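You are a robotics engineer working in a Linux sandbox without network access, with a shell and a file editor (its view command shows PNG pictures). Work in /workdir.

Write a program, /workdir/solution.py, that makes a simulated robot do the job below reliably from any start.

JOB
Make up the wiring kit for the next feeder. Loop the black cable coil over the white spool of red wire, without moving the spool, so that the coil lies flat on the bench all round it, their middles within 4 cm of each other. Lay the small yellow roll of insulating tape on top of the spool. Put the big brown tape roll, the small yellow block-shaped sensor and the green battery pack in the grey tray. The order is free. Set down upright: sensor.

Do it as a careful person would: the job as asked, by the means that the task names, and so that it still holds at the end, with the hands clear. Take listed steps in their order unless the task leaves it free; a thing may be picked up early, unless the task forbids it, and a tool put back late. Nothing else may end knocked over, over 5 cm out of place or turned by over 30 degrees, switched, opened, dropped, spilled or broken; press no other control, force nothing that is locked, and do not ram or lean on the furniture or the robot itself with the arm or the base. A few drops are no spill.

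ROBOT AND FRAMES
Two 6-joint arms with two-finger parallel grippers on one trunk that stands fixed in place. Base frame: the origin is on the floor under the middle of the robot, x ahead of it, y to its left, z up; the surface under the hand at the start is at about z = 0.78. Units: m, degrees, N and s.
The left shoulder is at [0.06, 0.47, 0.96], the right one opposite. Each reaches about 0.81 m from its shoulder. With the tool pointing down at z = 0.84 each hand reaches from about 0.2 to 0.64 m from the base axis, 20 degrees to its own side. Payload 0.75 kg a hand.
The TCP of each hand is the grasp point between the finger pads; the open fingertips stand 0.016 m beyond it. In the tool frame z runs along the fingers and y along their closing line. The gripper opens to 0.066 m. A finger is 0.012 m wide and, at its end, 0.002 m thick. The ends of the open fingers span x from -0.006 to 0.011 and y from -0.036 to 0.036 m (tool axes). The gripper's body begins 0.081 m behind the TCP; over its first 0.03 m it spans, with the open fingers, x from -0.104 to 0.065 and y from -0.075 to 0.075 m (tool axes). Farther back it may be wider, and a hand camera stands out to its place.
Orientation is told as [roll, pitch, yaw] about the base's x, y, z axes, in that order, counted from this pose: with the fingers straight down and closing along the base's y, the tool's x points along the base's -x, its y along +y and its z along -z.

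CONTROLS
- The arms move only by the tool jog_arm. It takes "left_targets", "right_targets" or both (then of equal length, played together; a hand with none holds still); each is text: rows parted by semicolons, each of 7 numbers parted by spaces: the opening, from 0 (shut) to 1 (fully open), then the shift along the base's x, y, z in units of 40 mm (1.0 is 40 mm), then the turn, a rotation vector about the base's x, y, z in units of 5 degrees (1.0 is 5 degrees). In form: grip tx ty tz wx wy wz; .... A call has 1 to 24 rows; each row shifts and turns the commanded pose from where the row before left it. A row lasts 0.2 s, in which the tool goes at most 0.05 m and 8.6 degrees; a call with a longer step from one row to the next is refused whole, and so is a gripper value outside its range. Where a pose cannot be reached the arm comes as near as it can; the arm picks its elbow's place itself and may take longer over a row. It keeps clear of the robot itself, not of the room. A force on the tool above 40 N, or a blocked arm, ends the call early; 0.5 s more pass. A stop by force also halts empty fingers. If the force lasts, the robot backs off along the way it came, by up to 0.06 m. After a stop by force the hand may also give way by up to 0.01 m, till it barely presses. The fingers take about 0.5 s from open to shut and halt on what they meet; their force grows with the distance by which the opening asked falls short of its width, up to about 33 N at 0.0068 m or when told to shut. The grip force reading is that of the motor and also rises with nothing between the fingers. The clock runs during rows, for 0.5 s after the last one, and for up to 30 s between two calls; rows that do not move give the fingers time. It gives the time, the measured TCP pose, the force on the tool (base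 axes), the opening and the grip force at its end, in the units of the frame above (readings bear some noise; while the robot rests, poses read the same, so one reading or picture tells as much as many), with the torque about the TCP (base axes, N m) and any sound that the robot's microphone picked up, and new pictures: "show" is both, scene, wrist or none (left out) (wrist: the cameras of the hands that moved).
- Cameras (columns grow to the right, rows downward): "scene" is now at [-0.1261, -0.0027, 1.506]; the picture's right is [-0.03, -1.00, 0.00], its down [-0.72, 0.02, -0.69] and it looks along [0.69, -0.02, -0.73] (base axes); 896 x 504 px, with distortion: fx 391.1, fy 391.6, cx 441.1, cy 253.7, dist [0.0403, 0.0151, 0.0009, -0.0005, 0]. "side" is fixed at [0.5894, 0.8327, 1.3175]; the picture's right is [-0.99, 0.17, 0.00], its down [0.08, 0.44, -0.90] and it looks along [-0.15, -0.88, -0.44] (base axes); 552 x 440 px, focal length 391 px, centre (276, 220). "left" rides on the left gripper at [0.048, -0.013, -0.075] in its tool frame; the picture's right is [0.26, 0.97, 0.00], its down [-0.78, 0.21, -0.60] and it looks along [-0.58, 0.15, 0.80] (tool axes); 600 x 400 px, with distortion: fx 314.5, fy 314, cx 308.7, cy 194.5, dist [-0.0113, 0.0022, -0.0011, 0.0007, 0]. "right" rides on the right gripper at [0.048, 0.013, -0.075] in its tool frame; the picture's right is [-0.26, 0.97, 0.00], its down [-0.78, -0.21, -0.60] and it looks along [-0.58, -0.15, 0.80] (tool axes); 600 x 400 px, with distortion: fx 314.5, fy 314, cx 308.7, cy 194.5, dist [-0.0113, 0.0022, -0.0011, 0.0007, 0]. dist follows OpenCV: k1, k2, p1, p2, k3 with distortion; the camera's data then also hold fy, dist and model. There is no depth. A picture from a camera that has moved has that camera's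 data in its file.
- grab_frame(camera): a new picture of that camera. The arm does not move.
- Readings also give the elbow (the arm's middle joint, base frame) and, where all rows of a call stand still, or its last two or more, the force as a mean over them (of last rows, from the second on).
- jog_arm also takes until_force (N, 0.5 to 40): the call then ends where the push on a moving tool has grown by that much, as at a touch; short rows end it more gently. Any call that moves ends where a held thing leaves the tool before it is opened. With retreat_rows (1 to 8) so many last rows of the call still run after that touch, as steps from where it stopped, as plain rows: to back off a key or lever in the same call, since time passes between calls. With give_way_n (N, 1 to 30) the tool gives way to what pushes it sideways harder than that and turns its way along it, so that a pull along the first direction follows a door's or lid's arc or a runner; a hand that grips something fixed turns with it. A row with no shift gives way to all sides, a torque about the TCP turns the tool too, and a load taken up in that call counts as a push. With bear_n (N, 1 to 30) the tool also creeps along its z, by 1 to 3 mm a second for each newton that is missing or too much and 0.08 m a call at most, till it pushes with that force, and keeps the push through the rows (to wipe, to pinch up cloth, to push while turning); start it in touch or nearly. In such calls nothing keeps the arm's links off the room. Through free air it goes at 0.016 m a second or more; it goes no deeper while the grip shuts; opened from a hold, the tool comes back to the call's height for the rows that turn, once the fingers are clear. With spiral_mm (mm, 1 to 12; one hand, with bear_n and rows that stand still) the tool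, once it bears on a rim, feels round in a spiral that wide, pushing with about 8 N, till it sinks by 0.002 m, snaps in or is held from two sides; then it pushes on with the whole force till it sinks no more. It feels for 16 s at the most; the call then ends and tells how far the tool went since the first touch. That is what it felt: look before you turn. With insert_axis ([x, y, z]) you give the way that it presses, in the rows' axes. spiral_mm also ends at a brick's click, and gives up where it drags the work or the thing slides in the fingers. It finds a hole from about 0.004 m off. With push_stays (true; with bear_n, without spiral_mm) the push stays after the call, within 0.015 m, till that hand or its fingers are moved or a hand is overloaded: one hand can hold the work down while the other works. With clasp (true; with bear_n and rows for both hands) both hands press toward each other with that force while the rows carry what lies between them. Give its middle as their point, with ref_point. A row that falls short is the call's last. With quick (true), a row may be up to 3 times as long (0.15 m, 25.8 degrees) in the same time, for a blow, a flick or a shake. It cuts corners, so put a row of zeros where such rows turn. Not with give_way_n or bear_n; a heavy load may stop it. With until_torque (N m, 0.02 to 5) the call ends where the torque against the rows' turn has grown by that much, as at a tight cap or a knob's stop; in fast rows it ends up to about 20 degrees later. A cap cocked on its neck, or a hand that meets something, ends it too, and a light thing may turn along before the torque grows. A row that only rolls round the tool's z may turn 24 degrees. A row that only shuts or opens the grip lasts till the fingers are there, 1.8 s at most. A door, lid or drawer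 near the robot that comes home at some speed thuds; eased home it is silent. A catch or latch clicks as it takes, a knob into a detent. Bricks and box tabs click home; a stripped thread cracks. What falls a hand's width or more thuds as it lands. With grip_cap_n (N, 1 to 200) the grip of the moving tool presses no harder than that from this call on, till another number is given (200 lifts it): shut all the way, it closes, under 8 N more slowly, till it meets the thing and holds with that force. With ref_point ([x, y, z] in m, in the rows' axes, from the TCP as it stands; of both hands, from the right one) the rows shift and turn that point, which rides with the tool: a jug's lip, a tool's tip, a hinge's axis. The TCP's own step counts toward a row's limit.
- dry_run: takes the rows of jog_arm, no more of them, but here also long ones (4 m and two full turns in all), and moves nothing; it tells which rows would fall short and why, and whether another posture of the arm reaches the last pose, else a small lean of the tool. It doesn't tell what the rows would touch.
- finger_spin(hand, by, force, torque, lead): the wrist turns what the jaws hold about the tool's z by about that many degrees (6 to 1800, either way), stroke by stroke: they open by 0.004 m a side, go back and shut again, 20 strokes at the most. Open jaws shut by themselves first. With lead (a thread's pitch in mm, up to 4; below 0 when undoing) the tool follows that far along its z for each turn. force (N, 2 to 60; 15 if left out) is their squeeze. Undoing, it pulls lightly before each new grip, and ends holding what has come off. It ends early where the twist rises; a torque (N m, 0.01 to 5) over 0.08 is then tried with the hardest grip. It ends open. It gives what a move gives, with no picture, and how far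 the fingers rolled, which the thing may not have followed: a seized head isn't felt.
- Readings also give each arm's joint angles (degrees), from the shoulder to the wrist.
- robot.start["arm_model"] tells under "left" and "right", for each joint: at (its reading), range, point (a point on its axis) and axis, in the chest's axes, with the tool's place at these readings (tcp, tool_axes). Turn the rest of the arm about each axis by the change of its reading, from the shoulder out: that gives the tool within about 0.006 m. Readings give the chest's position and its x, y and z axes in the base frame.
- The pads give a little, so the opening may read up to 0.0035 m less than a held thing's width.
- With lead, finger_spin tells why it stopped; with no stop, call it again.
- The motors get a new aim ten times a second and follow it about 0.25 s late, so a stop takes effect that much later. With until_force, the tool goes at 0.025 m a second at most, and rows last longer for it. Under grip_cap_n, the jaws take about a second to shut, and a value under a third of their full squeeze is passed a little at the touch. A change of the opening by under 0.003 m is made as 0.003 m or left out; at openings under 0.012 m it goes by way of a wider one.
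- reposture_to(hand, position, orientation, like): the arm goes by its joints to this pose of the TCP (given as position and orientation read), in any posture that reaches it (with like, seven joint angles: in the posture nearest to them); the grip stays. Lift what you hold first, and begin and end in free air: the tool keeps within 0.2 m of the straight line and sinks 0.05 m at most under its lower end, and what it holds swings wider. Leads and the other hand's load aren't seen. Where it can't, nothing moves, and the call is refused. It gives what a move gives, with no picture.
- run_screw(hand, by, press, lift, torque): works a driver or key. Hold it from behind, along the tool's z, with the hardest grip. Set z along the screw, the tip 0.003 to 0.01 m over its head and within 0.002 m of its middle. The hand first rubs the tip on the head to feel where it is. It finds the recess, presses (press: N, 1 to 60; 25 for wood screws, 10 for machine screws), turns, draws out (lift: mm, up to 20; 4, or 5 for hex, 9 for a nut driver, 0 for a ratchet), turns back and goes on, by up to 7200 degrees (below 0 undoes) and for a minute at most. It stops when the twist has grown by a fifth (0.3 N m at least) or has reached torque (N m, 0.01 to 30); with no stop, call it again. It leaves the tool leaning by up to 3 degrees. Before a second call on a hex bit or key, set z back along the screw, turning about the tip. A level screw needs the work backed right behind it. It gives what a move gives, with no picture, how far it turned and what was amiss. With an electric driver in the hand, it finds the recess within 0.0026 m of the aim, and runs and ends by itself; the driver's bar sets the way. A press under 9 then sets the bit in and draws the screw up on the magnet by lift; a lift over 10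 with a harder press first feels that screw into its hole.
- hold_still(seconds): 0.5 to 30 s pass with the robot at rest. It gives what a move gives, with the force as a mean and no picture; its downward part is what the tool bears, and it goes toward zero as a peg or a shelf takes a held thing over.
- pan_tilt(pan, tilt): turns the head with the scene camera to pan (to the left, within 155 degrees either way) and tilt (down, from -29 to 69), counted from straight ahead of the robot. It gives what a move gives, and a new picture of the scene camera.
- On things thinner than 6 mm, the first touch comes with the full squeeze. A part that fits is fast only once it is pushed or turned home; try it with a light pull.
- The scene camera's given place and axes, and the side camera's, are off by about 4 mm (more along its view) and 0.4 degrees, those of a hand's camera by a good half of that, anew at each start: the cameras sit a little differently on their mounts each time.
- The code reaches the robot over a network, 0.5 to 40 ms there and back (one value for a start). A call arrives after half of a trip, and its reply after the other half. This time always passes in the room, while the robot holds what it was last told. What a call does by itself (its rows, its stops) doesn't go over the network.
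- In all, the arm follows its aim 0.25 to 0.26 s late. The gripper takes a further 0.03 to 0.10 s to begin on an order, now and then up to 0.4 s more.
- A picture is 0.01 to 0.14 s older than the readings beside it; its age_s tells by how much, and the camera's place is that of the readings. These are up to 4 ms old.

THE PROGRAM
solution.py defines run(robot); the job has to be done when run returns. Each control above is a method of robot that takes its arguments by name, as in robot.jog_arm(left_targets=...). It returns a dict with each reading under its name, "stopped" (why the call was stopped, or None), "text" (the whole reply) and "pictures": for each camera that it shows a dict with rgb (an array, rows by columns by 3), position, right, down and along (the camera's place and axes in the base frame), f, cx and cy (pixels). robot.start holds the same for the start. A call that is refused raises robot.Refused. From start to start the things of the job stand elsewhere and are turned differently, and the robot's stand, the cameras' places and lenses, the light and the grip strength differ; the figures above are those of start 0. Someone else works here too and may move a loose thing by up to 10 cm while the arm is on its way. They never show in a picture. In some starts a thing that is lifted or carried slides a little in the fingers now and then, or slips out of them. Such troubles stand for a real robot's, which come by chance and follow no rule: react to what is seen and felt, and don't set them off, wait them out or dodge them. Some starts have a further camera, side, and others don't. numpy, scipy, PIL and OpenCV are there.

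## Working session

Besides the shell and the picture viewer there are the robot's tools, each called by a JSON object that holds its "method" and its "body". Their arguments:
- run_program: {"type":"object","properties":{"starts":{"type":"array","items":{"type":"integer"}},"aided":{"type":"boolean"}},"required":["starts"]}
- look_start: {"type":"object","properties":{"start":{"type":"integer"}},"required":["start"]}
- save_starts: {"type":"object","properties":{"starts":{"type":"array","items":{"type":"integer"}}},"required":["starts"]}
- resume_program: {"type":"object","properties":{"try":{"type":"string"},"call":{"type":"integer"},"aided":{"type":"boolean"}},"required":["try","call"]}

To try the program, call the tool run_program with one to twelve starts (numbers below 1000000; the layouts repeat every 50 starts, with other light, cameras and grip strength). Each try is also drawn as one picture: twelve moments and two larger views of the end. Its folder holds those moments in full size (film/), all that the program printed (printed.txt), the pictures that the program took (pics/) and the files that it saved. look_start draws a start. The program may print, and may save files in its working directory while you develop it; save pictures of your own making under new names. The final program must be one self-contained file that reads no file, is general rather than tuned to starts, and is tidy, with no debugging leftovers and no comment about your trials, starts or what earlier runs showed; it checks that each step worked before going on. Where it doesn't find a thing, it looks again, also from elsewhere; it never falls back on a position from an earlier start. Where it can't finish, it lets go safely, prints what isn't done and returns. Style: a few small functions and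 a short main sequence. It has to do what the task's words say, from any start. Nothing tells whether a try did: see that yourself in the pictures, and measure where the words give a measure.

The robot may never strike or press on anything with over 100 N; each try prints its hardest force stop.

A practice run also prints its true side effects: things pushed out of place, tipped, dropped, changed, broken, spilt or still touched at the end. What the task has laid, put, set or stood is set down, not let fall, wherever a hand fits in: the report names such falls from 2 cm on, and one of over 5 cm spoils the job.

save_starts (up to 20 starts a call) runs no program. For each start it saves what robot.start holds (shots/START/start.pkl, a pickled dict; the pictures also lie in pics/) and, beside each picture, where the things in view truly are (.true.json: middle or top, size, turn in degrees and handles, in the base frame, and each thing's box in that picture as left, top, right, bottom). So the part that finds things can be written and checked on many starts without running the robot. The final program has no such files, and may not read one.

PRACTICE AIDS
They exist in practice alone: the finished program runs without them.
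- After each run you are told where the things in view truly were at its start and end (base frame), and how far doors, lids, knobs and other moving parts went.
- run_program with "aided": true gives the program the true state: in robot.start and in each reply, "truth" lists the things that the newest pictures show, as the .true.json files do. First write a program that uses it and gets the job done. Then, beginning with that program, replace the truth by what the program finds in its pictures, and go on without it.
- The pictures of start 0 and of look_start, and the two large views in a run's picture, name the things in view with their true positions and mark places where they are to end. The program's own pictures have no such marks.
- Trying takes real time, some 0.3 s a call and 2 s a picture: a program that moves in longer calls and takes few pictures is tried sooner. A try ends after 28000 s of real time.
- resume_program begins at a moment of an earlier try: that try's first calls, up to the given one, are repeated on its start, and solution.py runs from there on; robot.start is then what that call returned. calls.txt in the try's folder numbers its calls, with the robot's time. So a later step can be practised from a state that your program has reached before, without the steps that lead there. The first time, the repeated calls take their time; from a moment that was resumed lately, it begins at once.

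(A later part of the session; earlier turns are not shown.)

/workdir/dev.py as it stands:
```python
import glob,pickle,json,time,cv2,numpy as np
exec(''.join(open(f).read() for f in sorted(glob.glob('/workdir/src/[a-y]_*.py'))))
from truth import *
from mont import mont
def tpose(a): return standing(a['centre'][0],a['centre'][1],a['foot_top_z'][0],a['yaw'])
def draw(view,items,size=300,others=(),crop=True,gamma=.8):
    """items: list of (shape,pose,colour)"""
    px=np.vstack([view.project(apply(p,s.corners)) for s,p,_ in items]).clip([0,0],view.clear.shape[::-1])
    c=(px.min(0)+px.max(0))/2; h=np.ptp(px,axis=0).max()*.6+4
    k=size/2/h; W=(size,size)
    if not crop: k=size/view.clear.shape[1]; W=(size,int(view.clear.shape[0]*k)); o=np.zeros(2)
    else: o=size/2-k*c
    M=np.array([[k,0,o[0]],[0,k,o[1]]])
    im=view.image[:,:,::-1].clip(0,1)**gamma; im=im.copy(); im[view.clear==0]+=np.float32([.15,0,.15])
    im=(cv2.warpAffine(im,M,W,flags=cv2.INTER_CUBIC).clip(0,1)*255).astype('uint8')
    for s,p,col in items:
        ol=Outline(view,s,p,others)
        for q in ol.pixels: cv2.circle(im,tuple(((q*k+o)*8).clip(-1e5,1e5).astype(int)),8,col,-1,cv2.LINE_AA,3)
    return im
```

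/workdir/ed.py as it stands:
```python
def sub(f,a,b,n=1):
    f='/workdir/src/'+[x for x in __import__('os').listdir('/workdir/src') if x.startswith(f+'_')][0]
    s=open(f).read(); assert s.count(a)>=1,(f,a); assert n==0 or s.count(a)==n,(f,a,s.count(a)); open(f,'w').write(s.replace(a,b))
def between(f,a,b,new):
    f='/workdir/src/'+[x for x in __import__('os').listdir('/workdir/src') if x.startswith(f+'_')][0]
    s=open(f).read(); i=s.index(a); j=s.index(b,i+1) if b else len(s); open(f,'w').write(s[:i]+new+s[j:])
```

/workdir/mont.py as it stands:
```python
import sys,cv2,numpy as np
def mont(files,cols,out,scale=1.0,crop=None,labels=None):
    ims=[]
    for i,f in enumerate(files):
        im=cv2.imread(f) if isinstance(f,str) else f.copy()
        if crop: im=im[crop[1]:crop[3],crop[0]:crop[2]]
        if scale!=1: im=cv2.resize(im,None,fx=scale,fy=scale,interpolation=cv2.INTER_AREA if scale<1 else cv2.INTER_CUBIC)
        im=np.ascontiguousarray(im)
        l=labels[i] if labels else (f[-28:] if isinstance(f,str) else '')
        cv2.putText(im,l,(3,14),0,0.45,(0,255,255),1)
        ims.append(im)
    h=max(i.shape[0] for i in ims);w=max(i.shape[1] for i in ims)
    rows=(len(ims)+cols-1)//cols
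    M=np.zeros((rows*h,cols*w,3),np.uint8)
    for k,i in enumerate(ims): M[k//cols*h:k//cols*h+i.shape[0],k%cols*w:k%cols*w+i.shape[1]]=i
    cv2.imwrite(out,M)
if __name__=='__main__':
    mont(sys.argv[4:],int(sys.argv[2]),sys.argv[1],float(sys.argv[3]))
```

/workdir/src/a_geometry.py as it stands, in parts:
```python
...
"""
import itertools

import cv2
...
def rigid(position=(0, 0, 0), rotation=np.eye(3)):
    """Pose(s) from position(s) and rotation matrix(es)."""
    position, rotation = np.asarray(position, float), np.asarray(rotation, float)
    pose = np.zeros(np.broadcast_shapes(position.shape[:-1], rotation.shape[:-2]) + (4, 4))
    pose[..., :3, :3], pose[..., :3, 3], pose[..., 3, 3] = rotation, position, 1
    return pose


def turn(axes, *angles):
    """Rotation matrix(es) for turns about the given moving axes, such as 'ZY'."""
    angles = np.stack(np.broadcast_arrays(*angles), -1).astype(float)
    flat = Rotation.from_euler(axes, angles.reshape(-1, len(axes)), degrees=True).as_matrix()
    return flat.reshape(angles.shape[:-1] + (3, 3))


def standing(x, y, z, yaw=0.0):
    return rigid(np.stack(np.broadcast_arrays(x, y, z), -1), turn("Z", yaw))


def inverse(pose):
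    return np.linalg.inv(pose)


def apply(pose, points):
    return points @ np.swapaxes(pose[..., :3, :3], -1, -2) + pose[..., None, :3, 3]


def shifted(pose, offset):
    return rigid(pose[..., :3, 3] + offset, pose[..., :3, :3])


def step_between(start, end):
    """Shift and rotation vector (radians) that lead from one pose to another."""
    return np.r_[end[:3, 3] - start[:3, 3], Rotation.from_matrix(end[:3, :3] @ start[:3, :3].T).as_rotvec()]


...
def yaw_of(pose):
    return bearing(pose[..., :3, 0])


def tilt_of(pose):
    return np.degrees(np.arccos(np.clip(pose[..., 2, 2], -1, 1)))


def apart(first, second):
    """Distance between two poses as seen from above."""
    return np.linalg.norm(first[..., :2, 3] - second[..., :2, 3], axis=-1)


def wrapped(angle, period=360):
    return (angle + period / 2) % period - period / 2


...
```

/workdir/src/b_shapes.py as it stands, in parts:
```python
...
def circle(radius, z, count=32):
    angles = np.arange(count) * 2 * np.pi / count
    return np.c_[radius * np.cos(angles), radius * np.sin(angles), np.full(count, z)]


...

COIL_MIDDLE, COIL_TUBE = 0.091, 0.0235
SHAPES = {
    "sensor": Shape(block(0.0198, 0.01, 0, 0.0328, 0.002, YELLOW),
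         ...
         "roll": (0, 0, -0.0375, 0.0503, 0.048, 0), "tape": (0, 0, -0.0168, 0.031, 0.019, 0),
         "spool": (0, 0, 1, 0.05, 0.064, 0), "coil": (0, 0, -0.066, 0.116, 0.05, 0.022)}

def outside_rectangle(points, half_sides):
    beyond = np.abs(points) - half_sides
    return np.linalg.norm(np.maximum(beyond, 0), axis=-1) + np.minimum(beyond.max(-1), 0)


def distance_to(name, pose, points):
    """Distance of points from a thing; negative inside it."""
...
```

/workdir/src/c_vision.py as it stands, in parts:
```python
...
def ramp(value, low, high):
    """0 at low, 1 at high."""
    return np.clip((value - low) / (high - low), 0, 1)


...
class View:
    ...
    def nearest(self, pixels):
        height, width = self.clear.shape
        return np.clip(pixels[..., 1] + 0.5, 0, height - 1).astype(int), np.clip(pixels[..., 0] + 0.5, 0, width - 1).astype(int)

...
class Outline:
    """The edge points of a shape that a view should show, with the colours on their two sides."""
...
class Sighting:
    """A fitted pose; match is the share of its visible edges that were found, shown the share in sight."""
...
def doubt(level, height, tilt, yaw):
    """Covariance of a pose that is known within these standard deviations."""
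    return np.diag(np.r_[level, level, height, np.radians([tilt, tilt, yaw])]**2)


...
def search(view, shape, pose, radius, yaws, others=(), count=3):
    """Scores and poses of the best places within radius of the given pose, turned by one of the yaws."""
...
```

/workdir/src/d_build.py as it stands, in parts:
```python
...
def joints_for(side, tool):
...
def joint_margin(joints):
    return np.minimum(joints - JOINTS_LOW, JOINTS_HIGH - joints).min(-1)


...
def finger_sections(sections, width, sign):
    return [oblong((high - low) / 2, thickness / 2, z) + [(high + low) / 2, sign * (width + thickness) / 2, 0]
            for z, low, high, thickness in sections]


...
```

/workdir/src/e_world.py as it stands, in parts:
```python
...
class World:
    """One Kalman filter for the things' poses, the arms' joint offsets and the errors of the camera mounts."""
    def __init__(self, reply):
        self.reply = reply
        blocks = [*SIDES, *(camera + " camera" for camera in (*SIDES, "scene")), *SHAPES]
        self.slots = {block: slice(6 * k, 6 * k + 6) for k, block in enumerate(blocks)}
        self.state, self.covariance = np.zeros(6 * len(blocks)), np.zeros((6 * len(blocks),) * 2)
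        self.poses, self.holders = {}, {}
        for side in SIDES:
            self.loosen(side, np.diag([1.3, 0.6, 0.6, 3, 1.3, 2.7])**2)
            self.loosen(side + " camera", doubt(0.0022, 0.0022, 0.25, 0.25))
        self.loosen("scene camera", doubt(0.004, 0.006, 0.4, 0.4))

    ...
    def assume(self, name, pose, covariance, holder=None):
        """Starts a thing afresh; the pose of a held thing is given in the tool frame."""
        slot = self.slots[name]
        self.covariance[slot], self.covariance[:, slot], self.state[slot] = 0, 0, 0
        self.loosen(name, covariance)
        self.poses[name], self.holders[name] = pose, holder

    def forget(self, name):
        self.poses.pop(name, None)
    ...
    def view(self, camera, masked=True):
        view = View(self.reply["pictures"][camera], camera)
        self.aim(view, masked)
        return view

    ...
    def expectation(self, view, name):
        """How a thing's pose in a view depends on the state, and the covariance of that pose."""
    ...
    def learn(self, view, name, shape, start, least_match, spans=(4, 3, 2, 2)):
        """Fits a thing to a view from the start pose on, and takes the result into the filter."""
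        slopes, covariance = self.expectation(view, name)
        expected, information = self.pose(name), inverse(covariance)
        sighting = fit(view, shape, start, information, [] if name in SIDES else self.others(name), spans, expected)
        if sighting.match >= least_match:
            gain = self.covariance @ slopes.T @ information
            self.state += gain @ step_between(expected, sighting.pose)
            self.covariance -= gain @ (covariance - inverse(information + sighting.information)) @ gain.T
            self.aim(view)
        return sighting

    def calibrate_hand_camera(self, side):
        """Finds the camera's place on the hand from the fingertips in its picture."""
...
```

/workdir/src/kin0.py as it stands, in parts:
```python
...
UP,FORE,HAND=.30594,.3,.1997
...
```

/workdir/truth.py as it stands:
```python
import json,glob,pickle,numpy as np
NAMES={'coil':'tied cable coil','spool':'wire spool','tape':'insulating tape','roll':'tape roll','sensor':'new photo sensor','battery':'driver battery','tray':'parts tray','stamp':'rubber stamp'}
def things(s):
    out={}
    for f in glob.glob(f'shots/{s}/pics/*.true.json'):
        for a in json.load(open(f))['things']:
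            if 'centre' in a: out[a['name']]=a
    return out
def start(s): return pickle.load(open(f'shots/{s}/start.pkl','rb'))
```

View /workdir/v/a.png

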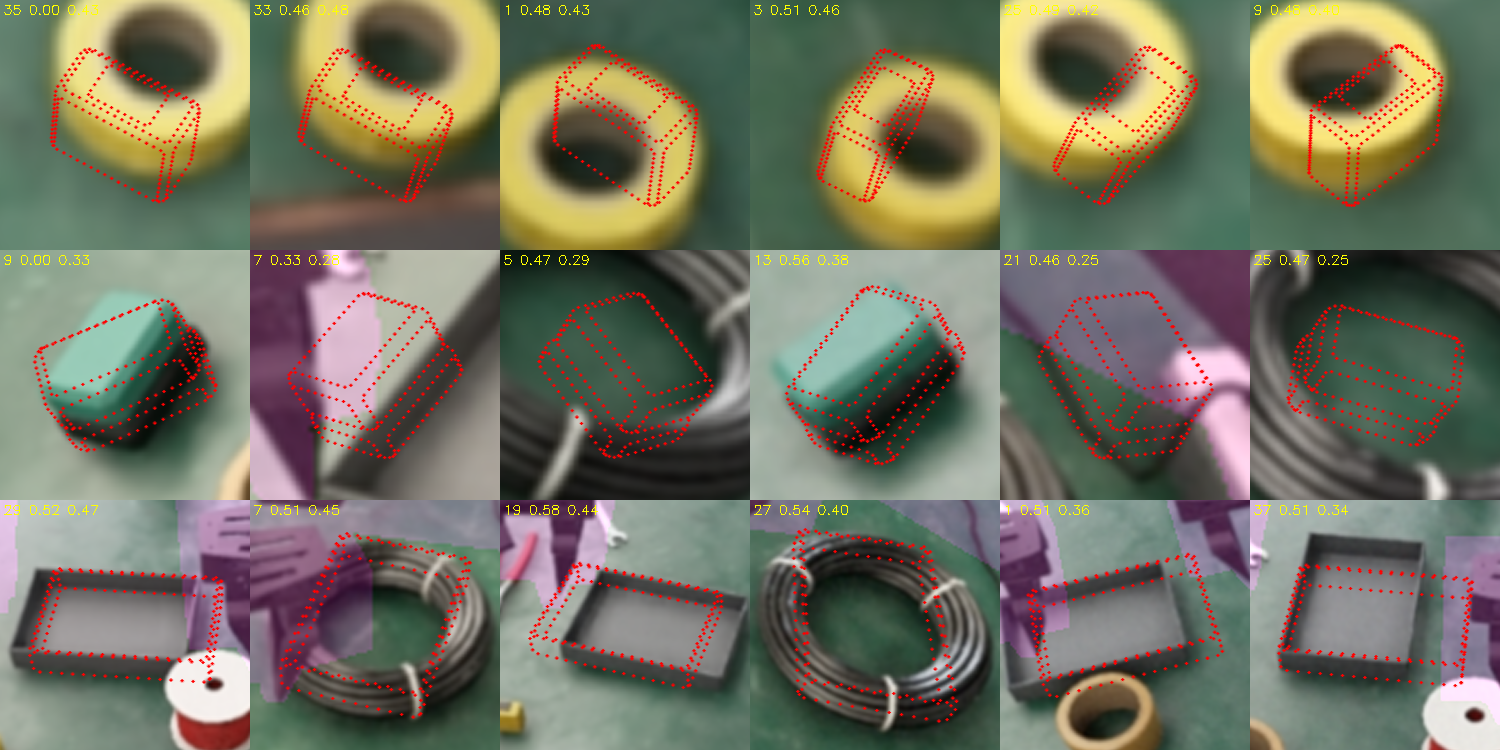

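```bash
cd /workdir; cat > src/f_find.py <<'E'
# ---------------------------------------------------------------- finding

SEARCH_ORDER = ("spool", "coil", "roll", "tape", "tray", "stamp", "battery", "sensor")
BENCH_TILES = [(x, y) for x in (0.27, 0.47, 0.67) for y in (-0.5, -0.3, -0.1, 0.1, 0.3, 0.5)]
LEAST_MATCH, GOOD_MATCH = 0.25, 0.42


def in_tray(world, pose):
    return "tray" in world.poses and outside_rectangle((inverse(world.pose("tray")) @ pose)[:2, 3], TRAY_INSIDE) < 0


def support_level(world, name, pose):
    """Height of what a thing at this place rests on."""
    if name == "tape" and "spool" in world.poses and apart(pose, world.pose("spool")) < 0.045:
        return BENCH + SPOOL_HEIGHT
    return BENCH + TRAY_FLOOR * (name != "tray" and in_tray(world, pose))


def set_on(name, pose, level):
    """The pose turned to rest on its lowest face, at this level."""
    sides = np.vstack([pose[:3, :3].T, -pose[:3, :3].T])
    rotation = Rotation.align_vectors([UP], [sides[sides[:, 2].argmax()]])[0].as_matrix() @ pose[:3, :3]
    return rigid([*pose[:2, 3], level - (SHAPES[name].corners @ rotation[2]).min()], rotation)


def overlaps(world, name, pose):
    points = apply(pose, SHAPES[name].points)
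    return any(distance_to(other, world.pose(other), points).min() < -0.0055 for other in world.poses if other != name)


def quality(sighting):
    return sighting.match * min(1, sighting.shown / 0.4)


def best_near(world, view, name, guess, covariance, yaws):
    """The best fit within 2 cm of a guess."""
    others, shape = world.others(name), SHAPES[name]
    starts = [pose for _, pose in search(view, shape, guess, 0.02, [0] if name in ROUND else yaws, others, 2)]
    spans = (4, 3, 2, 2) if view.name == "scene" else (10, 7, 5, 3, 2, 2)
    return max((fit(view, shape, pose, inverse(covariance), others, spans) for pose in starts), key=quality)


def best_anywhere(world, view, name, guesses, covariance):
    """The best fit within 11 cm of any of the guesses, turned in any way, that is clear of the other things."""
    yaws = [0] if name in ROUND else np.arange(0, 180, 15 if name == "tray" or view.name in SIDES else 36)
    found = [entry for guess in guesses for entry in search(view, SHAPES[name], guess, 0.11, yaws, count=4)]
    poses = [pose for _, pose in sorted(found, key=lambda entry: -entry[0]) if not overlaps(world, name, pose)][:5]
    sightings = [best_near(world, view, name, pose, covariance, np.arange(-45, 46, 15)) for pose in poses]
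    return max((each for each in sightings if not overlaps(world, name, each.pose)), key=quality, default=Sighting(None))


def start_afresh(world, view, name, sighting):
    pose = set_on(name, sighting.pose, support_level(world, name, sighting.pose))
    world.assume(name, pose, doubt(0.02, 0.0005, 0.3, 0.1 if name in ROUND else 20))
    world.learn(view, name, SHAPES[name], sighting.pose, LEAST_MATCH)


def find(world, view, name):
    """Searches the whole bench for a thing."""
    guesses = [standing(x, y, BENCH) for x, y in BENCH_TILES]
    if name == "tape" and "spool" in world.poses:
        guesses.append(shifted(world.pose("spool"), UP * SPOOL_HEIGHT))
    sighting = best_anywhere(world, view, name, guesses, doubt(0.02, 0.004, 0.6, 20))
    if quality(sighting) >= 0.36:
        start_afresh(world, view, name, sighting)
    return quality(sighting)


def share_in_sight(world, view, name):
    """The share of a thing's outline that a view should show."""
    alone, among = (Outline(view, SHAPES[name], world.pose(name), others) for others in ((), world.others(name)))
    return among.weight @ view.clear[view.nearest(among.pixels)] / alone.whole


def track(world, view, name):
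    """Follows a thing that stands somewhere: 'there', 'moved', 'gone' or 'hidden'."""
    if share_in_sight(world, view, name) < 0.3:
        return "hidden"
    expected, covariance = world.pose(name), world.expectation(view, name)[1]
    loose = covariance + doubt(0.015, 0, 0, 15)
    sighting = best_near(world, view, name, expected, loose, (-12, 0, 12))
    if quality(sighting) < GOOD_MATCH:
        farther = best_anywhere(world, view, name, [expected], loose)
        if quality(farther) > max(quality(sighting) + 0.1, 0.33):
            sighting = farther
    if quality(sighting) < LEAST_MATCH:
        return "gone"
    step = step_between(expected, sighting.pose) * [1, 1, 1, 1, 1, name not in ROUND]
    if step @ inverse(covariance + inverse(inverse(loose) + sighting.information)) @ step > 30:
        start_afresh(world, view, name, sighting)
        return "moved"
    if view.name in SIDES or name not in world.seen_from_head:
        world.learn(view, name, SHAPES[name], sighting.pose, LEAST_MATCH)
    return "there"


E
cat > src/g_plan.py <<'E'
# ---------------------------------------------------------------- planning

PAD = np.array([0.0034, 0, 0.004])
TILTS = (-20, -10, 0, 10, 20, 28, 35, 42, 48)
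YAWS = np.arange(0, 360, 15)
RISES = {"coil": 0.095, "tape": 0.035, "tray": 0.045}
Plan = collections.namedtuple("Plan", "cost side grasp width goal")


def grid(*axes):
    return [values.ravel() for values in np.meshgrid(*axes)]


def shortfall(value, wanted, least):
    """A cost that is 0 from the wanted value up, 4 at the least value and endless below that."""
    return np.where(value < least, np.inf, 4 * ramp(value, wanted, least)**2)


def pinches(points, rotations):
    return rigid(points - rotations @ PAD, rotations)


def box_grasps(name):
    """Grasps across the narrow sides of a box, from all round."""
    half_x, half_y, _, _, height, _ = BULKS[name]
    grasps, widths = [], []
    for axes, width in ((np.eye(3), 2 * half_y), (turn("Z", 90), 2 * half_x), (turn("X", 90), height)):
        if width < 0.055:
            flips, tilts, backs = grid((0, 180), np.arange(0, 360, 7.5), (0.005, 0.01) if name == "sensor" else 0.01)
            rotations = axes @ turn("ZY", flips, tilts) @ FINGERS_DOWN
            grasps.append(pinches(UP * height / 2 - rotations[..., 2] * backs[:, None], rotations))
            widths += [width] * len(tilts)
    return np.concatenate(grasps), np.array(widths)


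def wall_grasps(name):
    """Grasps of a ring's or the tray's wall, all the way round."""
    if name == "tray":
        spots = [(x, y, 0.021, 0) for x in np.linspace(-0.07, 0.07, 7) for y in (-0.068, 0.068)]
        spots, width = np.array(spots + [(x, y, 0.021, 90) for x in (-0.098, 0.098) for y in (-0.04, -0.02, 0, 0.02, 0.04)]), 0.005
    else:
        _, _, inside, outside, _, _ = BULKS[name]
        height = {"roll": 0.035, "tape": 0.017, "coil": 0.027}[name]
        spots, width = np.c_[circle((outside - inside) / 2, height, len(YAWS)), YAWS + 90], outside + inside
    spot, flips, tilts, leans = grid(range(len(spots)), (0, 180), TILTS, (-15, -8, 0, 8, 15) if name == "coil" else 0)
    rotations = turn("ZYX", spots[spot, 3] + flips, -tilts, leans) @ FINGERS_DOWN
    return pinches(spots[spot, :3], rotations), np.full(len(spot), width)


def opening_to_take(width):
    return min(width + 0.022, FULL_OPENING)


def opening_to_leave(width):
    return width + 0.009


def hand_points(opening):
    """Points on the fingers and on the gripper's body, in the tool frame."""
    fingers = []
    for sign in (-1, 1):
        tip, middle, root = finger_sections(FINGER, opening, sign)
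        loops = np.vstack([np.linspace(tip, middle, 4), np.linspace(middle, root, 3)[1:]])
        fingers += [loops.reshape(-1, 3), (loops[:, :2] + loops[:, :1:-1]).reshape(-1, 3)[:0],
                    finger_sections(KNUCKLE, opening, sign)[0]]
    body = np.column_stack(grid(np.linspace(-0.104, 0.065, 6), np.linspace(-0.075, 0.075, 7), -0.081))
    return np.vstack(fingers), np.vstack([body, np.column_stack(grid(0.055, (-0.03, 0, 0.03), -0.068))])


def footprint(name, rotation):
    """Points that cover a thing as seen from above, a little over its foot."""
    hull = cv2.convexHull((SHAPES[name].corners @ rotation[:2].T).astype(np.float32))[:, 0]
    ends = zip(hull, np.roll(hull, 1, 0))
    rim = np.vstack([np.linspace(a, b, int(np.linalg.norm(b - a) / 0.008) + 1, endpoint=False) for a, b in ends])
    rings = [rim] + [rim.mean(0) + (rim[::3] - rim.mean(0)) * k for k in (0.8, 0.58, 0.25)[:2 if name == "coil" else 3]]
    return np.pad(np.vstack(rings), ((0, 0), (0, 1)), constant_values=0.018)


def clearance(obstacles, points):
    return np.min([distance_to(name, pose, points).min(-1) for name, pose in obstacles], axis=0)


def obstacles_for(world, name):
    return [(other, world.pose(other)) for other in world.poses if other != name]


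def reach_cost(side, tools, rise):
    """How awkward tool poses are, and the places straight above them."""
    joints = np.stack([joints_for(side, tools), joints_for(side, shifted(tools, UP * rise))])
    return 0.25 * shortfall(joint_margin(joints).min(0), 14, 0) + (np.degrees(np.arccos(-tools[:, 2, 2].clip(-1, 1))) / 45)**2


def crowding_cost(world, name, tools, openings):
    """How near the hand comes to the bench and to other things at these tool poses."""
    cost, obstacles = np.zeros(len(tools)), obstacles_for(world, name)
    for opening in np.unique(openings):
        chosen = openings == opening
        fingers, body = (apply(tools[chosen], points) for points in hand_points(opening))
        cost[chosen] = (shortfall(clearance(obstacles, fingers), 0.011, 0.001)
                        + shortfall(fingers[..., 2].min(-1) - BENCH, 0.004, 0.002)
                        + shortfall(np.minimum(clearance(obstacles, body), body[..., 2].min(-1) - BENCH - 0.01), 0.025, 0.002))
    return cost


def best_placing(world, name, side, grasps, widths, costs, goals, goal_costs, start_joints):
    """The best pairing of a grasp with a goal."""
    grasp, goal = grid(range(len(grasps)), range(len(goals)))
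    tools = goals[goal] @ grasps[grasp]
    total = costs[grasp] + goal_costs[goal] + reach_cost(side, tools, RISES.get(name, 0.065))
    total += np.sum(((joints_for(side, tools) - start_joints[grasp]) / 200)**2, -1)
    best = np.argsort(total)[:2500]
    total = total[best] + crowding_cost(world, name, tools[best], opening_to_leave(widths[grasp[best]]))
    k = best[total.argmin()]
    return Plan(total.min(), side, grasps[grasp[k]], widths[grasp[k]], goals[goal[k]])


def plan_move(world, name, goals, goal_costs):
    """The best hand, grasp and goal for bringing a thing to one of the goals."""
    grasps, widths = box_grasps(name) if name in ("sensor", "battery") else wall_grasps(name)
    plans, tools = [Plan(np.inf, *[None] * 4)], world.pose(name) @ grasps
    for side in SIDES if len(goals) else ():
        costs = reach_cost(side, tools, 0.05)
        usable = np.flatnonzero(np.isfinite(costs))
        costs[usable] += crowding_cost(world, name, tools[usable], np.array([opening_to_take(w) for w in widths[usable]]))
        usable = np.flatnonzero(np.isfinite(costs))
        if len(usable):
            plans.append(best_placing(world, name, side, grasps[usable], widths[usable], costs[usable],
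                                      goals, goal_costs, joints_for(side, tools[usable])))
    return min(plans, key=lambda plan: plan.cost)


def cheapest(goals, costs, groups, count):
    """The cheapest few goals of each group."""
    kept = np.concatenate([np.flatnonzero(groups == group)[np.argsort(costs[groups == group])[:count]]
                           for group in np.unique(groups)])
    kept = kept[np.isfinite(costs[kept])]
    return goals[kept], costs[kept]


def roll_berth(world):
    """The roll's place in the tray's frame: at the end that is farther from the left arm."""
    shoulder = apply(inverse(world.pose("tray")), SHOULDERS["left"][None])[0]
    return standing(-0.037 * np.sign(shoulder[0]), 0, TRAY_FLOOR)


def tray_goals(world, name, packed):
    """Free places in the tray that leave room for what is still to come."""
    tray, rest = world.pose("tray"), set_on(name, world.pose(name) if name == "battery" else np.eye(4), TRAY_FLOOR)
    rest[:2, 3] = 0
    obstacles = [(other, pose) for other, pose in obstacles_for(world, name) if apart(pose, tray) < 0.12]
    berth = roll_berth(world)
    if name != "roll" and "roll" not in packed:
        obstacles.append(("roll", tray @ berth))
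    x, y, yaws = grid(np.arange(-0.08, 0.081, 0.004), np.arange(-0.048, 0.049, 0.004), 0 if name in ROUND else YAWS[:12])
    places = tray @ standing(x, y, 0, yaws)
    costs = shortfall(clearance(obstacles, apply(places, footprint(name, rest[:3, :3]))), 0.011, 0.002)
    if name == "roll":
        costs += ramp(np.abs(x - berth[0, 3]), 0, 0.012) * 3 * (len(packed) < 2)
    elif not {"sensor", "battery"} & set(packed):
        costs += ramp(np.abs(y), 0.045 if name == "sensor" else 0.03, 0.01) * 3
    places, costs = cheapest(places, costs, yaws, 12 if name in ROUND else 30)
    turns = standing(0, 0, 0, YAWS if name in ROUND else np.array([0, 180]))
    return (places[:, None] @ turns @ rest).reshape(-1, 4, 4), np.repeat(costs, len(turns))


def spool_top_goals(world):
    spool = world.pose("spool")
    return standing(*spool[:2, 3], BENCH + SPOOL_HEIGHT, YAWS), np.zeros(len(YAWS))


def round_spool_goals(world):
    x, y = grid(*[np.arange(-0.012, 0.013, 0.004)] * 2)
    places = standing(world.pose("spool")[0, 3] + x, world.pose("spool")[1, 3] + y, BENCH)
    points = apply(places, footprint("coil", np.eye(3)))
    others = [(name, pose) for name, pose in obstacles_for(world, "coil") if name not in ("spool", "tape") or
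              (name == "tape" and pose[2, 3] < BENCH + 0.03)]
    costs = shortfall(clearance(others, points), 0.008, 0.001) + shortfall(0.017 - np.hypot(x, y), 0.017, 0.004)
    places, costs = cheapest(places, costs, 0 * x, 8)
    return (places[:, None] @ standing(0, 0, 0, YAWS)).reshape(-1, 4, 4), np.repeat(costs, len(YAWS))


def tray_trouble(world, trays):
    """What it costs to leave the tray at these poses: it may be in the coil's way, or far from the left arm."""
    gap = distance_to("coil", world.pose("spool"), apply(trays, footprint("tray", np.eye(3)))).min(-1)
    far = np.linalg.norm((trays @ roll_berth(world))[..., :2, 3] - SHOULDERS["left"][:2], axis=-1)
    return (np.maximum(0.008 - gap, 0) / 0.005)**2 + (np.maximum(far - 0.69, 0) / 0.02)**2


def tray_shift_goals(world, home):
    """Places for the tray that are still well within its own place."""
    x, y, yaws = grid(*[np.arange(-0.042, 0.043, 0.006)] * 2, np.arange(-20, 21, 5))
    trays = standing(home[0, 3] + x, home[1, 3] + y, BENCH, yaw_of(home) + yaws)
    costs = (tray_trouble(world, trays) + shortfall(0.043 - np.hypot(x, y), 0.043, 0) / 4 + (yaws / 25)**2
             + shortfall(clearance(obstacles_for(world, "tray"), apply(trays, footprint("tray", np.eye(3)))), 0.012, 0.003))
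    return cheapest(trays, costs, yaws, 8)


E
python3 - <<'E'
from ed import *
sub('a','import itertools\n','import collections\nimport itertools\n')
sub('b','COIL_MIDDLE, COIL_TUBE = 0.091, 0.0235\n','COIL_MIDDLE, COIL_TUBE, SPOOL_HEIGHT = 0.091, 0.0235, 0.064\nTRAY_INSIDE, TRAY_FLOOR = (0.097, 0.067), 0.004\n')
sub('e','self.poses, self.holders = {}, {}','self.poses, self.holders, self.seen_from_head = {}, {}, set()')
sub('e','''        self.poses[name], self.holders[name] = pose, holder
''','''        self.poses[name], self.holders[name] = pose, holder
        self.seen_from_head.discard(name)
''')
sub('e','''            self.aim(view)
        return sighting''','''            self.aim(view)
            if view.name == "scene":
                self.seen_from_head.add(name)
        return sighting''')
sub('g',''' (loops[:, :2] + loops[:, :1:-1]).reshape(-1, 3)[:0],
                   ''','')
E
cat > p1.py <<'E'
from dev import *
import sys
def world_of(s):
    w=World(start(s)); T=things(s)
    for n in SHAPES:
        if NAMES[n] in T: w.assume(n,tpose(T[NAMES[n]]),doubt(.001,.001,1,1))
    return w
def desc(w,n,p):
    if not np.isfinite(p.cost): return f'{n[:4]} ---'
    t=p.goal@p.grasp; return f'{n[:4]} {p.side[0]} {p.cost:.1f} t{np.degrees(np.arccos(-t[2,2].clip(-1,1)))*-np.sign(t[2,0]+1e-9):.0f}'
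def one(s):
    w=world_of(s); out=[]; t=time.time()
    if 'tray' not in w.poses: return f'{s} no tray'
    home=w.pose('tray'); tr=float(tray_trouble(w,home))
    if tr>1.5:
        p=plan_move(w,'tray',*tray_shift_goals(w,home)); out.append(f'[{tr:.0f}] '+desc(w,'tray',p))
        if np.isfinite(p.cost): w.poses['tray']=p.goal; out[-1]+=f' {apart(p.goal,home)*1000:.0f}mm {wrapped(yaw_of(p.goal)-yaw_of(home)):.0f}d'
    packed=[]
    for n in ('battery','sensor','roll','tape','coil'):
        g=spool_top_goals(w) if n=='tape' else round_spool_goals(w) if n=='coil' else tray_goals(w,n,packed)
        p=plan_move(w,n,*g); out.append(desc(w,n,p))
        if np.isfinite(p.cost): w.poses[n]=p.goal; packed.append(n)
    return f'{s} {time.time()-t:.0f}s '+' | '.join(out)
if __name__=='__main__':
    from multiprocessing import Pool
    with Pool(2) as P:
        for l in P.imap(one,[int(a) for a in sys.argv[1:]] or range(40)): print(l)
E
export OMP_NUM_THREADS=1 OPENBLAS_NUM_THREADS=1; time python3 p1.py
```

```text
0 6s [27] tray l 0.4 t-0 18mm -10d | batt l 2.1 t-15 | sens l 1.4 t-30 | roll --- | tape r 1.5 t-0 | coil r 1.4 t-15
1 5s batt l 2.0 t-0 | sens l 0.6 t-15 | roll --- | tape r 1.5 t-0 | coil r 1.4 t-15
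2 5s batt l 2.5 t23 | sens l 2.9 t-38 | roll --- | tape r 1.5 t-0 | coil r 1.4 t-15
3 5s [17] tray r 4.0 t20 42mm 20d | batt l 4.0 t-30 | sens l 2.8 t45 | roll --- | tape r 1.5 t-0 | coil r 3.7 t-8
4 6s [11] tray l 0.1 t-0 12mm 5d | batt l 2.0 t-8 | sens l 0.6 t-15 | roll --- | tape r 3.2 t35 | coil r 0.9 t-15
5 8s [6] tray l 0.1 t-0 13mm 0d | batt l 2.0 t-0 | sens l 0.8 t-7 | roll l 0.6 t20 | tape r 1.6 t-0 | coil r 1.4 t-15
6 6s batt l 2.3 t15 | sens l 1.1 t-23 | roll --- | tape r 1.5 t-0 | coil r 1.4 t-15
7 6s batt l 2.9 t-23 | sens l 2.7 t-23 | roll l 2.6 t35 | tape r 2.6 t-20 | coil r 1.5 t-15
8 8s batt l 2.0 t-0 | sens l 0.5 t-15 | roll l 0.8 t-20 | tape r 1.5 t-0 | coil r 1.5 t-15
9 5s batt l 2.8 t-23 | sens l 2.5 t-30 | roll --- | tape r 1.5 t-0 | coil r 1.5 t-15
10 6s batt l 3.2 t30 | sens l 1.5 t-30 | roll --- | tape r 1.5 t-0 | coil r 1.5 t-15
11 5s batt l 2.6 t-15 | sens l 1.8 t-30 | roll --- | tape r 1.5 t-0 | coil r 1.4 t-15
12 7s [6] tray l 1.3 t-10 38mm 5d | batt l 2.5 t23 | sens l 3.5 t30 | roll --- | tape r 1.5 t-0 | coil r 1.4 t-15
13 8s batt l 1.9 t-0 | sens l 0.5 t-15 | roll l 1.6 t-20 | tape r 1.5 t-0 | coil r 1.4 t-15
14 no tray
15 7s batt l 1.9 t-0 | sens l 0.3 t-0 | roll l 1.9 t-20 | tape r 1.5 t-0 | coil r 1.4 t-15
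16 7s batt l 1.7 t-0 | sens l 0.7 t-15 | roll l 0.9 t-20 | tape r 2.4 t-10 | coil r 1.5 t-15
17 7s [4] tray l 0.1 t-0 8mm 5d | batt l 1.8 t8 | sens l 0.5 t-15 | roll --- | tape r 1.5 t-0 | coil r 1.4 t-15
18 6s batt l 2.2 t-8 | sens l 0.3 t-8 | roll l 0.5 t-20 | tape r 1.5 t-0 | coil r 1.4 t-15
19 6s batt l 2.0 t8 | sens l 0.4 t-15 | roll --- | tape r 1.5 t-0 | coil r 1.5 t-15
20 6s batt l 2.0 t-0 | sens l 0.5 t7 | roll l 0.7 t-20 | tape r 1.5 t-0 | coil r 1.4 t-15
21 7s batt l 1.7 t-0 | sens l 0.3 t-0 | roll l 0.2 t-0 | tape r 1.5 t-0 | coil r 1.5 t-15
22 7s [28] tray l 1.2 t-10 36mm -15d | batt l 2.6 t23 | sens l 1.9 t-30 | roll --- | tape r 1.5 t-0 | coil r 1.4 t-15
23 5s batt l 2.2 t-8 | sens l 0.4 t-8 | roll --- | tape r 1.5 t-0 | coil r 1.4 t-15
24 6s batt l 1.8 t-0 | sens l 0.1 t-0 | roll l 0.1 t-0 | tape r 1.5 t-0 | coil r 1.4 t-15
25 8s [10] tray l 0.1 t-0 12mm -5d | batt l 2.0 t-0 | sens l 0.3 t-0 | roll l 0.3 t-0 | tape l 2.0 t-10 | coil r 0.9 t-15
26 7s [27] tray l 0.3 t-0 13mm -10d | batt l 1.8 t-8 | sens l 0.4 t8 | roll l 0.2 t-0 | tape l 3.2 t35 | coil r 0.9 t-15
27 5s batt l 2.1 t-8 | sens l 2.3 t-30 | roll --- | tape r 2.5 t20 | coil r 1.5 t-15
28 6s batt l 2.0 t8 | sens l 0.6 t15 | roll --- | tape r 1.6 t-0 | coil r 1.5 t-15
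29 5s [30] tray l 4.3 t20 42mm 20d | batt l 2.6 t-23 | sens l 3.7 t-38 | roll --- | tape r 2.2 t-10 | coil r 1.5 t-15
30 5s batt l 1.8 t8 | sens l 0.5 t-15 | roll --- | tape r 1.5 t-0 | coil r 1.4 t-15
31 6s [2] tray l 0.9 t20 22mm -5d | batt l 3.2 t-23 | sens l 2.8 t-30 | roll --- | tape r 1.5 t-0 | coil r 1.4 t-15
32 7s batt l 2.4 t-15 | sens l 1.6 t-22 | roll l 3.3 t35 | tape r 1.5 t-0 | coil r 1.4 t-15
33 7s batt l 2.2 t-8 | sens l 0.9 t-15 | roll l 1.2 t-20 | tape r 1.6 t-0 | coil r 1.4 t-15
34 8s [14] tray l 0.5 t-10 22mm -5d | batt l 2.4 t-15 | sens l 1.7 t-30 | roll --- | tape r 1.8 t-0 | coil r 1.5 t-15
35 8s [27] tray l 0.4 t-0 27mm -5d | batt l 1.9 t-0 | sens l 0.3 t-0 | roll l 0.1 t-0 | tape r 1.6 t-0 | coil r 1.5 t-15
36 6s batt l 1.7 t-0 | sens l 0.2 t-0 | roll --- | tape r 1.5 t-0 | coil r 1.5 t-15
37 7s [6] tray l 1.3 t-10 38mm 0d | batt l 2.3 t-23 | sens l 3.2 t-30 | roll --- | tape r 1.6 t-0 | coil r 1.5 t-15
38 7s [7] tray l 1.7 t20 42mm -5d | batt l 2.7 t-15 | sens l 3.0 t-30 | roll --- | tape r 1.5 t-0 | coil r 1.4 t-15
39 6s batt l 2.2 t-8 | sens l 1.4 t-30 | roll --- | tape r 2.5 t-20 | coil r 1.6 t-15
real	2m6.300s
user	3m44.143s
sys	0m10.608s
```

```bash
cd /workdir; cat > p2.py <<'E'
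from p1 import *
w=world_of(1); packed=[]
for n in ('battery','sensor'):
    p=plan_move(w,n,*tray_goals(w,n,packed)); w.poses[n]=p.goal; packed.append(n); l=inverse(w.pose('tray'))@p.goal; print(n,l[:3,3].round(3),yaw_of(l))
g,c=tray_goals(w,'roll',packed); print(len(g),c[::24],(inverse(w.pose('tray'))@g[::24])[:,:3,3].round(3),roll_berth(w)[:3,3])
G,W=wall_grasps('roll'); t=w.pose('roll')@G; r=reach_cost('left',t,.05); print(np.isfinite(r).sum(), np.isfinite(crowding_cost(w,'roll',t,W+.022)+r).sum())
t=g[0]@G; r=reach_cost('left',t,.065); cc=crowding_cost(w,'roll',t,W+.009); print(np.isfinite(r).sum(),np.isfinite(cc).sum(),np.sort(r+cc)[:10])
E
python3 p2.py
```

```text
battery [0.052 0.02  0.004] 93.99999999999999
sensor [-0.04   0.008  0.004] -165.00000000000003
0 [] [] [-0.037  0.     0.004]
360 348Traceback (most recent call last):
  File "/workdir/p2.py", line 7, in <module>
    t=g[0]@G; r=reach_cost('left',t,.065); cc=crowding_cost(w,'roll',t,W+.009); print(np.isfinite(r).sum(),np.isfinite(cc).sum(),np.sort(r+cc)[:10])
      ~^^^
IndexError: index 0 is out of bounds for axis 0 with size 0
```

```bash
cd /workdir; python3 - <<'E'
from ed import *
sub('b','''"spool": (0, 0, 1, 0.05, 0.064, 0),''','''"berth": (0, 0, 1, 0.0503, 0.048, 0), "spool": (0, 0, 1, 0.05, 0.064, 0),
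        ''')
sub('g','''    if name != "roll" and "roll" not in packed:
        obstacles.append(("roll", tray @ berth))''','''    if name != "roll":
        obstacles.append(("berth", world.pose("roll") if "roll" in packed else tray @ berth))''')
sub('g','''    return 0.25 * shortfall(joint_margin(joints).min(0), 14, 0) + (np.degrees(np.arccos(-tools[:, 2, 2].clip(-1, 1))) / 45)**2''',
'''    leaning = ((180 - tilt_of(tools)) / 45)**2 + 2 * np.maximum(tools[:, 2, 0], 0)**2
    return 0.4 * shortfall(joint_margin(joints).min(0), 14, 0) + leaning''')
E
sed -i 's/packed.append(n)$/packed+=[n]*(n in ("roll","battery","sensor"))/' p1.py
export OMP_NUM_THREADS=1 OPENBLAS_NUM_THREADS=1; time python3 p1.py | sed 's/ | tape r 1.[56] t-0//; s/ | coil r 1.[45] t-15//'
```

```text
0 8s [27] tray l 0.4 t10 18mm -10d | batt l 2.1 t15 | sens l 3.3 t-23 | roll l 1.3 t28
1 7s batt l 2.0 t-0 | sens l 0.7 t8 | roll l 0.1 t-0
2 8s batt l 2.5 t23 | sens l 4.9 t30 | roll l 3.7 t35
3 9s [17] tray r 4.0 t20 42mm 20d | batt l 5.1 t-30 | sens --- | roll l 3.8 t42
4 8s [11] tray l 0.1 t-0 12mm 5d | batt l 2.1 t-8 | sens l 1.0 t23 | roll l 1.5 t20 | tape r 3.2 t35 | coil r 0.9 t-15
5 8s [6] tray l 0.1 t-0 13mm 0d | batt l 2.0 t-0 | sens l 1.0 t-7 | roll l 0.6 t20
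6 6s batt l 2.3 t15 | sens l 3.1 t23 | roll l 1.0 t20
7 5s batt l 3.0 t23 | sens l 3.5 t23 | roll l 2.8 t35 | tape r 2.7 t20 | coil r 0.7 t-15
8 6s batt l 2.0 t-0 | sens l 0.6 t15 | roll l 0.8 t20
9 6s batt l 3.3 t23 | sens l 11.3 t38 | roll l 2.4 t35
10 7s batt l 3.3 t30 | sens r 4.6 t30 | roll l 1.8 t35
11 6s batt l 2.8 t-15 | sens l 4.4 t30 | roll l 2.5 t35
12 8s [6] tray l 1.5 t20 38mm 5d | batt l 2.5 t23 | sens l 4.1 t23 | roll l 2.6 t35
13 7s batt l 1.9 t-0 | sens l 0.5 t15 | roll l 1.6 t20
14 no tray
15 5s batt l 1.9 t-0 | sens l 0.3 t-0 | roll l 1.9 t20
16 6s batt l 1.7 t-0 | sens l 0.9 t15 | roll l 1.0 t20 | tape r 2.5 t-10
17 6s [4] tray l 0.1 t-0 8mm 5d | batt l 1.8 t8 | sens l 2.0 t23 | roll l 0.5 t10
18 6s batt l 2.2 t8 | sens l 0.3 t8 | roll l 0.5 t20
19 7s batt l 2.0 t8 | sens l 0.8 t15 | roll l 0.5 t10
20 6s batt l 2.0 t-0 | sens l 0.6 t7 | roll l 0.7 t20
21 7s batt l 1.7 t-0 | sens l 0.3 t-0 | roll l 0.2 t-0
22 8s [28] tray l 1.4 t10 36mm -15d | batt l 2.6 t23 | sens l 3.8 t-23 | roll l 2.5 t35
23 6s batt l 2.3 t-8 | sens l 0.7 t15 | roll l 0.4 t-0
24 5s batt l 1.8 t-0 | sens l 0.1 t-0 | roll l 0.1 t-0
25 6s [10] tray l 0.1 t-0 12mm -5d | batt l 2.0 t-0 | sens l 0.3 t-0 | roll l 0.3 t-0 | tape l 2.2 t-10 | coil r 0.9 t-15
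26 7s [27] tray l 0.3 t-0 13mm -10d | batt l 1.9 t-8 | sens l 0.4 t8 | roll l 0.2 t-0 | tape l 3.2 t35 | coil r 0.9 t-15
27 5s batt l 2.2 t15 | sens l 4.0 t23 | roll l 1.5 t28 | tape r 2.5 t20
28 7s batt l 2.0 t8 | sens l 1.3 t23 | roll l 0.7 t20
29 6s [30] tray l 4.4 t20 42mm 20d | batt l 2.8 t30 | sens l 9.0 t38 | roll l 5.0 t42 | tape r 2.4 t20
30 6s batt l 1.8 t8 | sens l 1.3 t15 | roll l 0.4 t-0
31 6s [2] tray l 1.0 t20 22mm -5d | batt l 3.3 t23 | sens l 15.1 t-38 | roll l 2.6 t35
32 7s batt l 2.4 t15 | sens l 2.0 t22 | roll l 3.5 t35
33 6s batt l 2.3 t-8 | sens l 1.2 t-15 | roll l 1.1 t28
34 6s [14] tray l 0.5 t10 22mm -5d | batt l 2.5 t23 | sens l 4.1 t30 | roll l 2.7 t35 | tape r 1.8 t-0
35 8s [27] tray l 0.4 t-0 27mm -5d | batt l 1.9 t-0 | sens l 0.3 t-0 | roll l 0.1 t-0 | tape r 1.7 t-0
36 7s batt l 1.7 t-0 | sens l 0.2 t-0 | roll l 0.1 t-0
37 7s [6] tray l 1.5 t20 38mm 0d | batt l 2.5 t23 | sens l 4.4 t30 | roll l 2.5 t35
38 7s [7] tray l 1.7 t20 42mm -5d | batt l 2.8 t15 | sens l 2.3 t-23 | roll l 3.9 t35
39 6s batt l 2.3 t-8 | sens l 1.7 t23 | roll l 1.0 t28 | tape r 2.5 t20 | coil r 1.6 t-15
real	2m7.375s
user	3m54.162s
sys	0m9.782s
```

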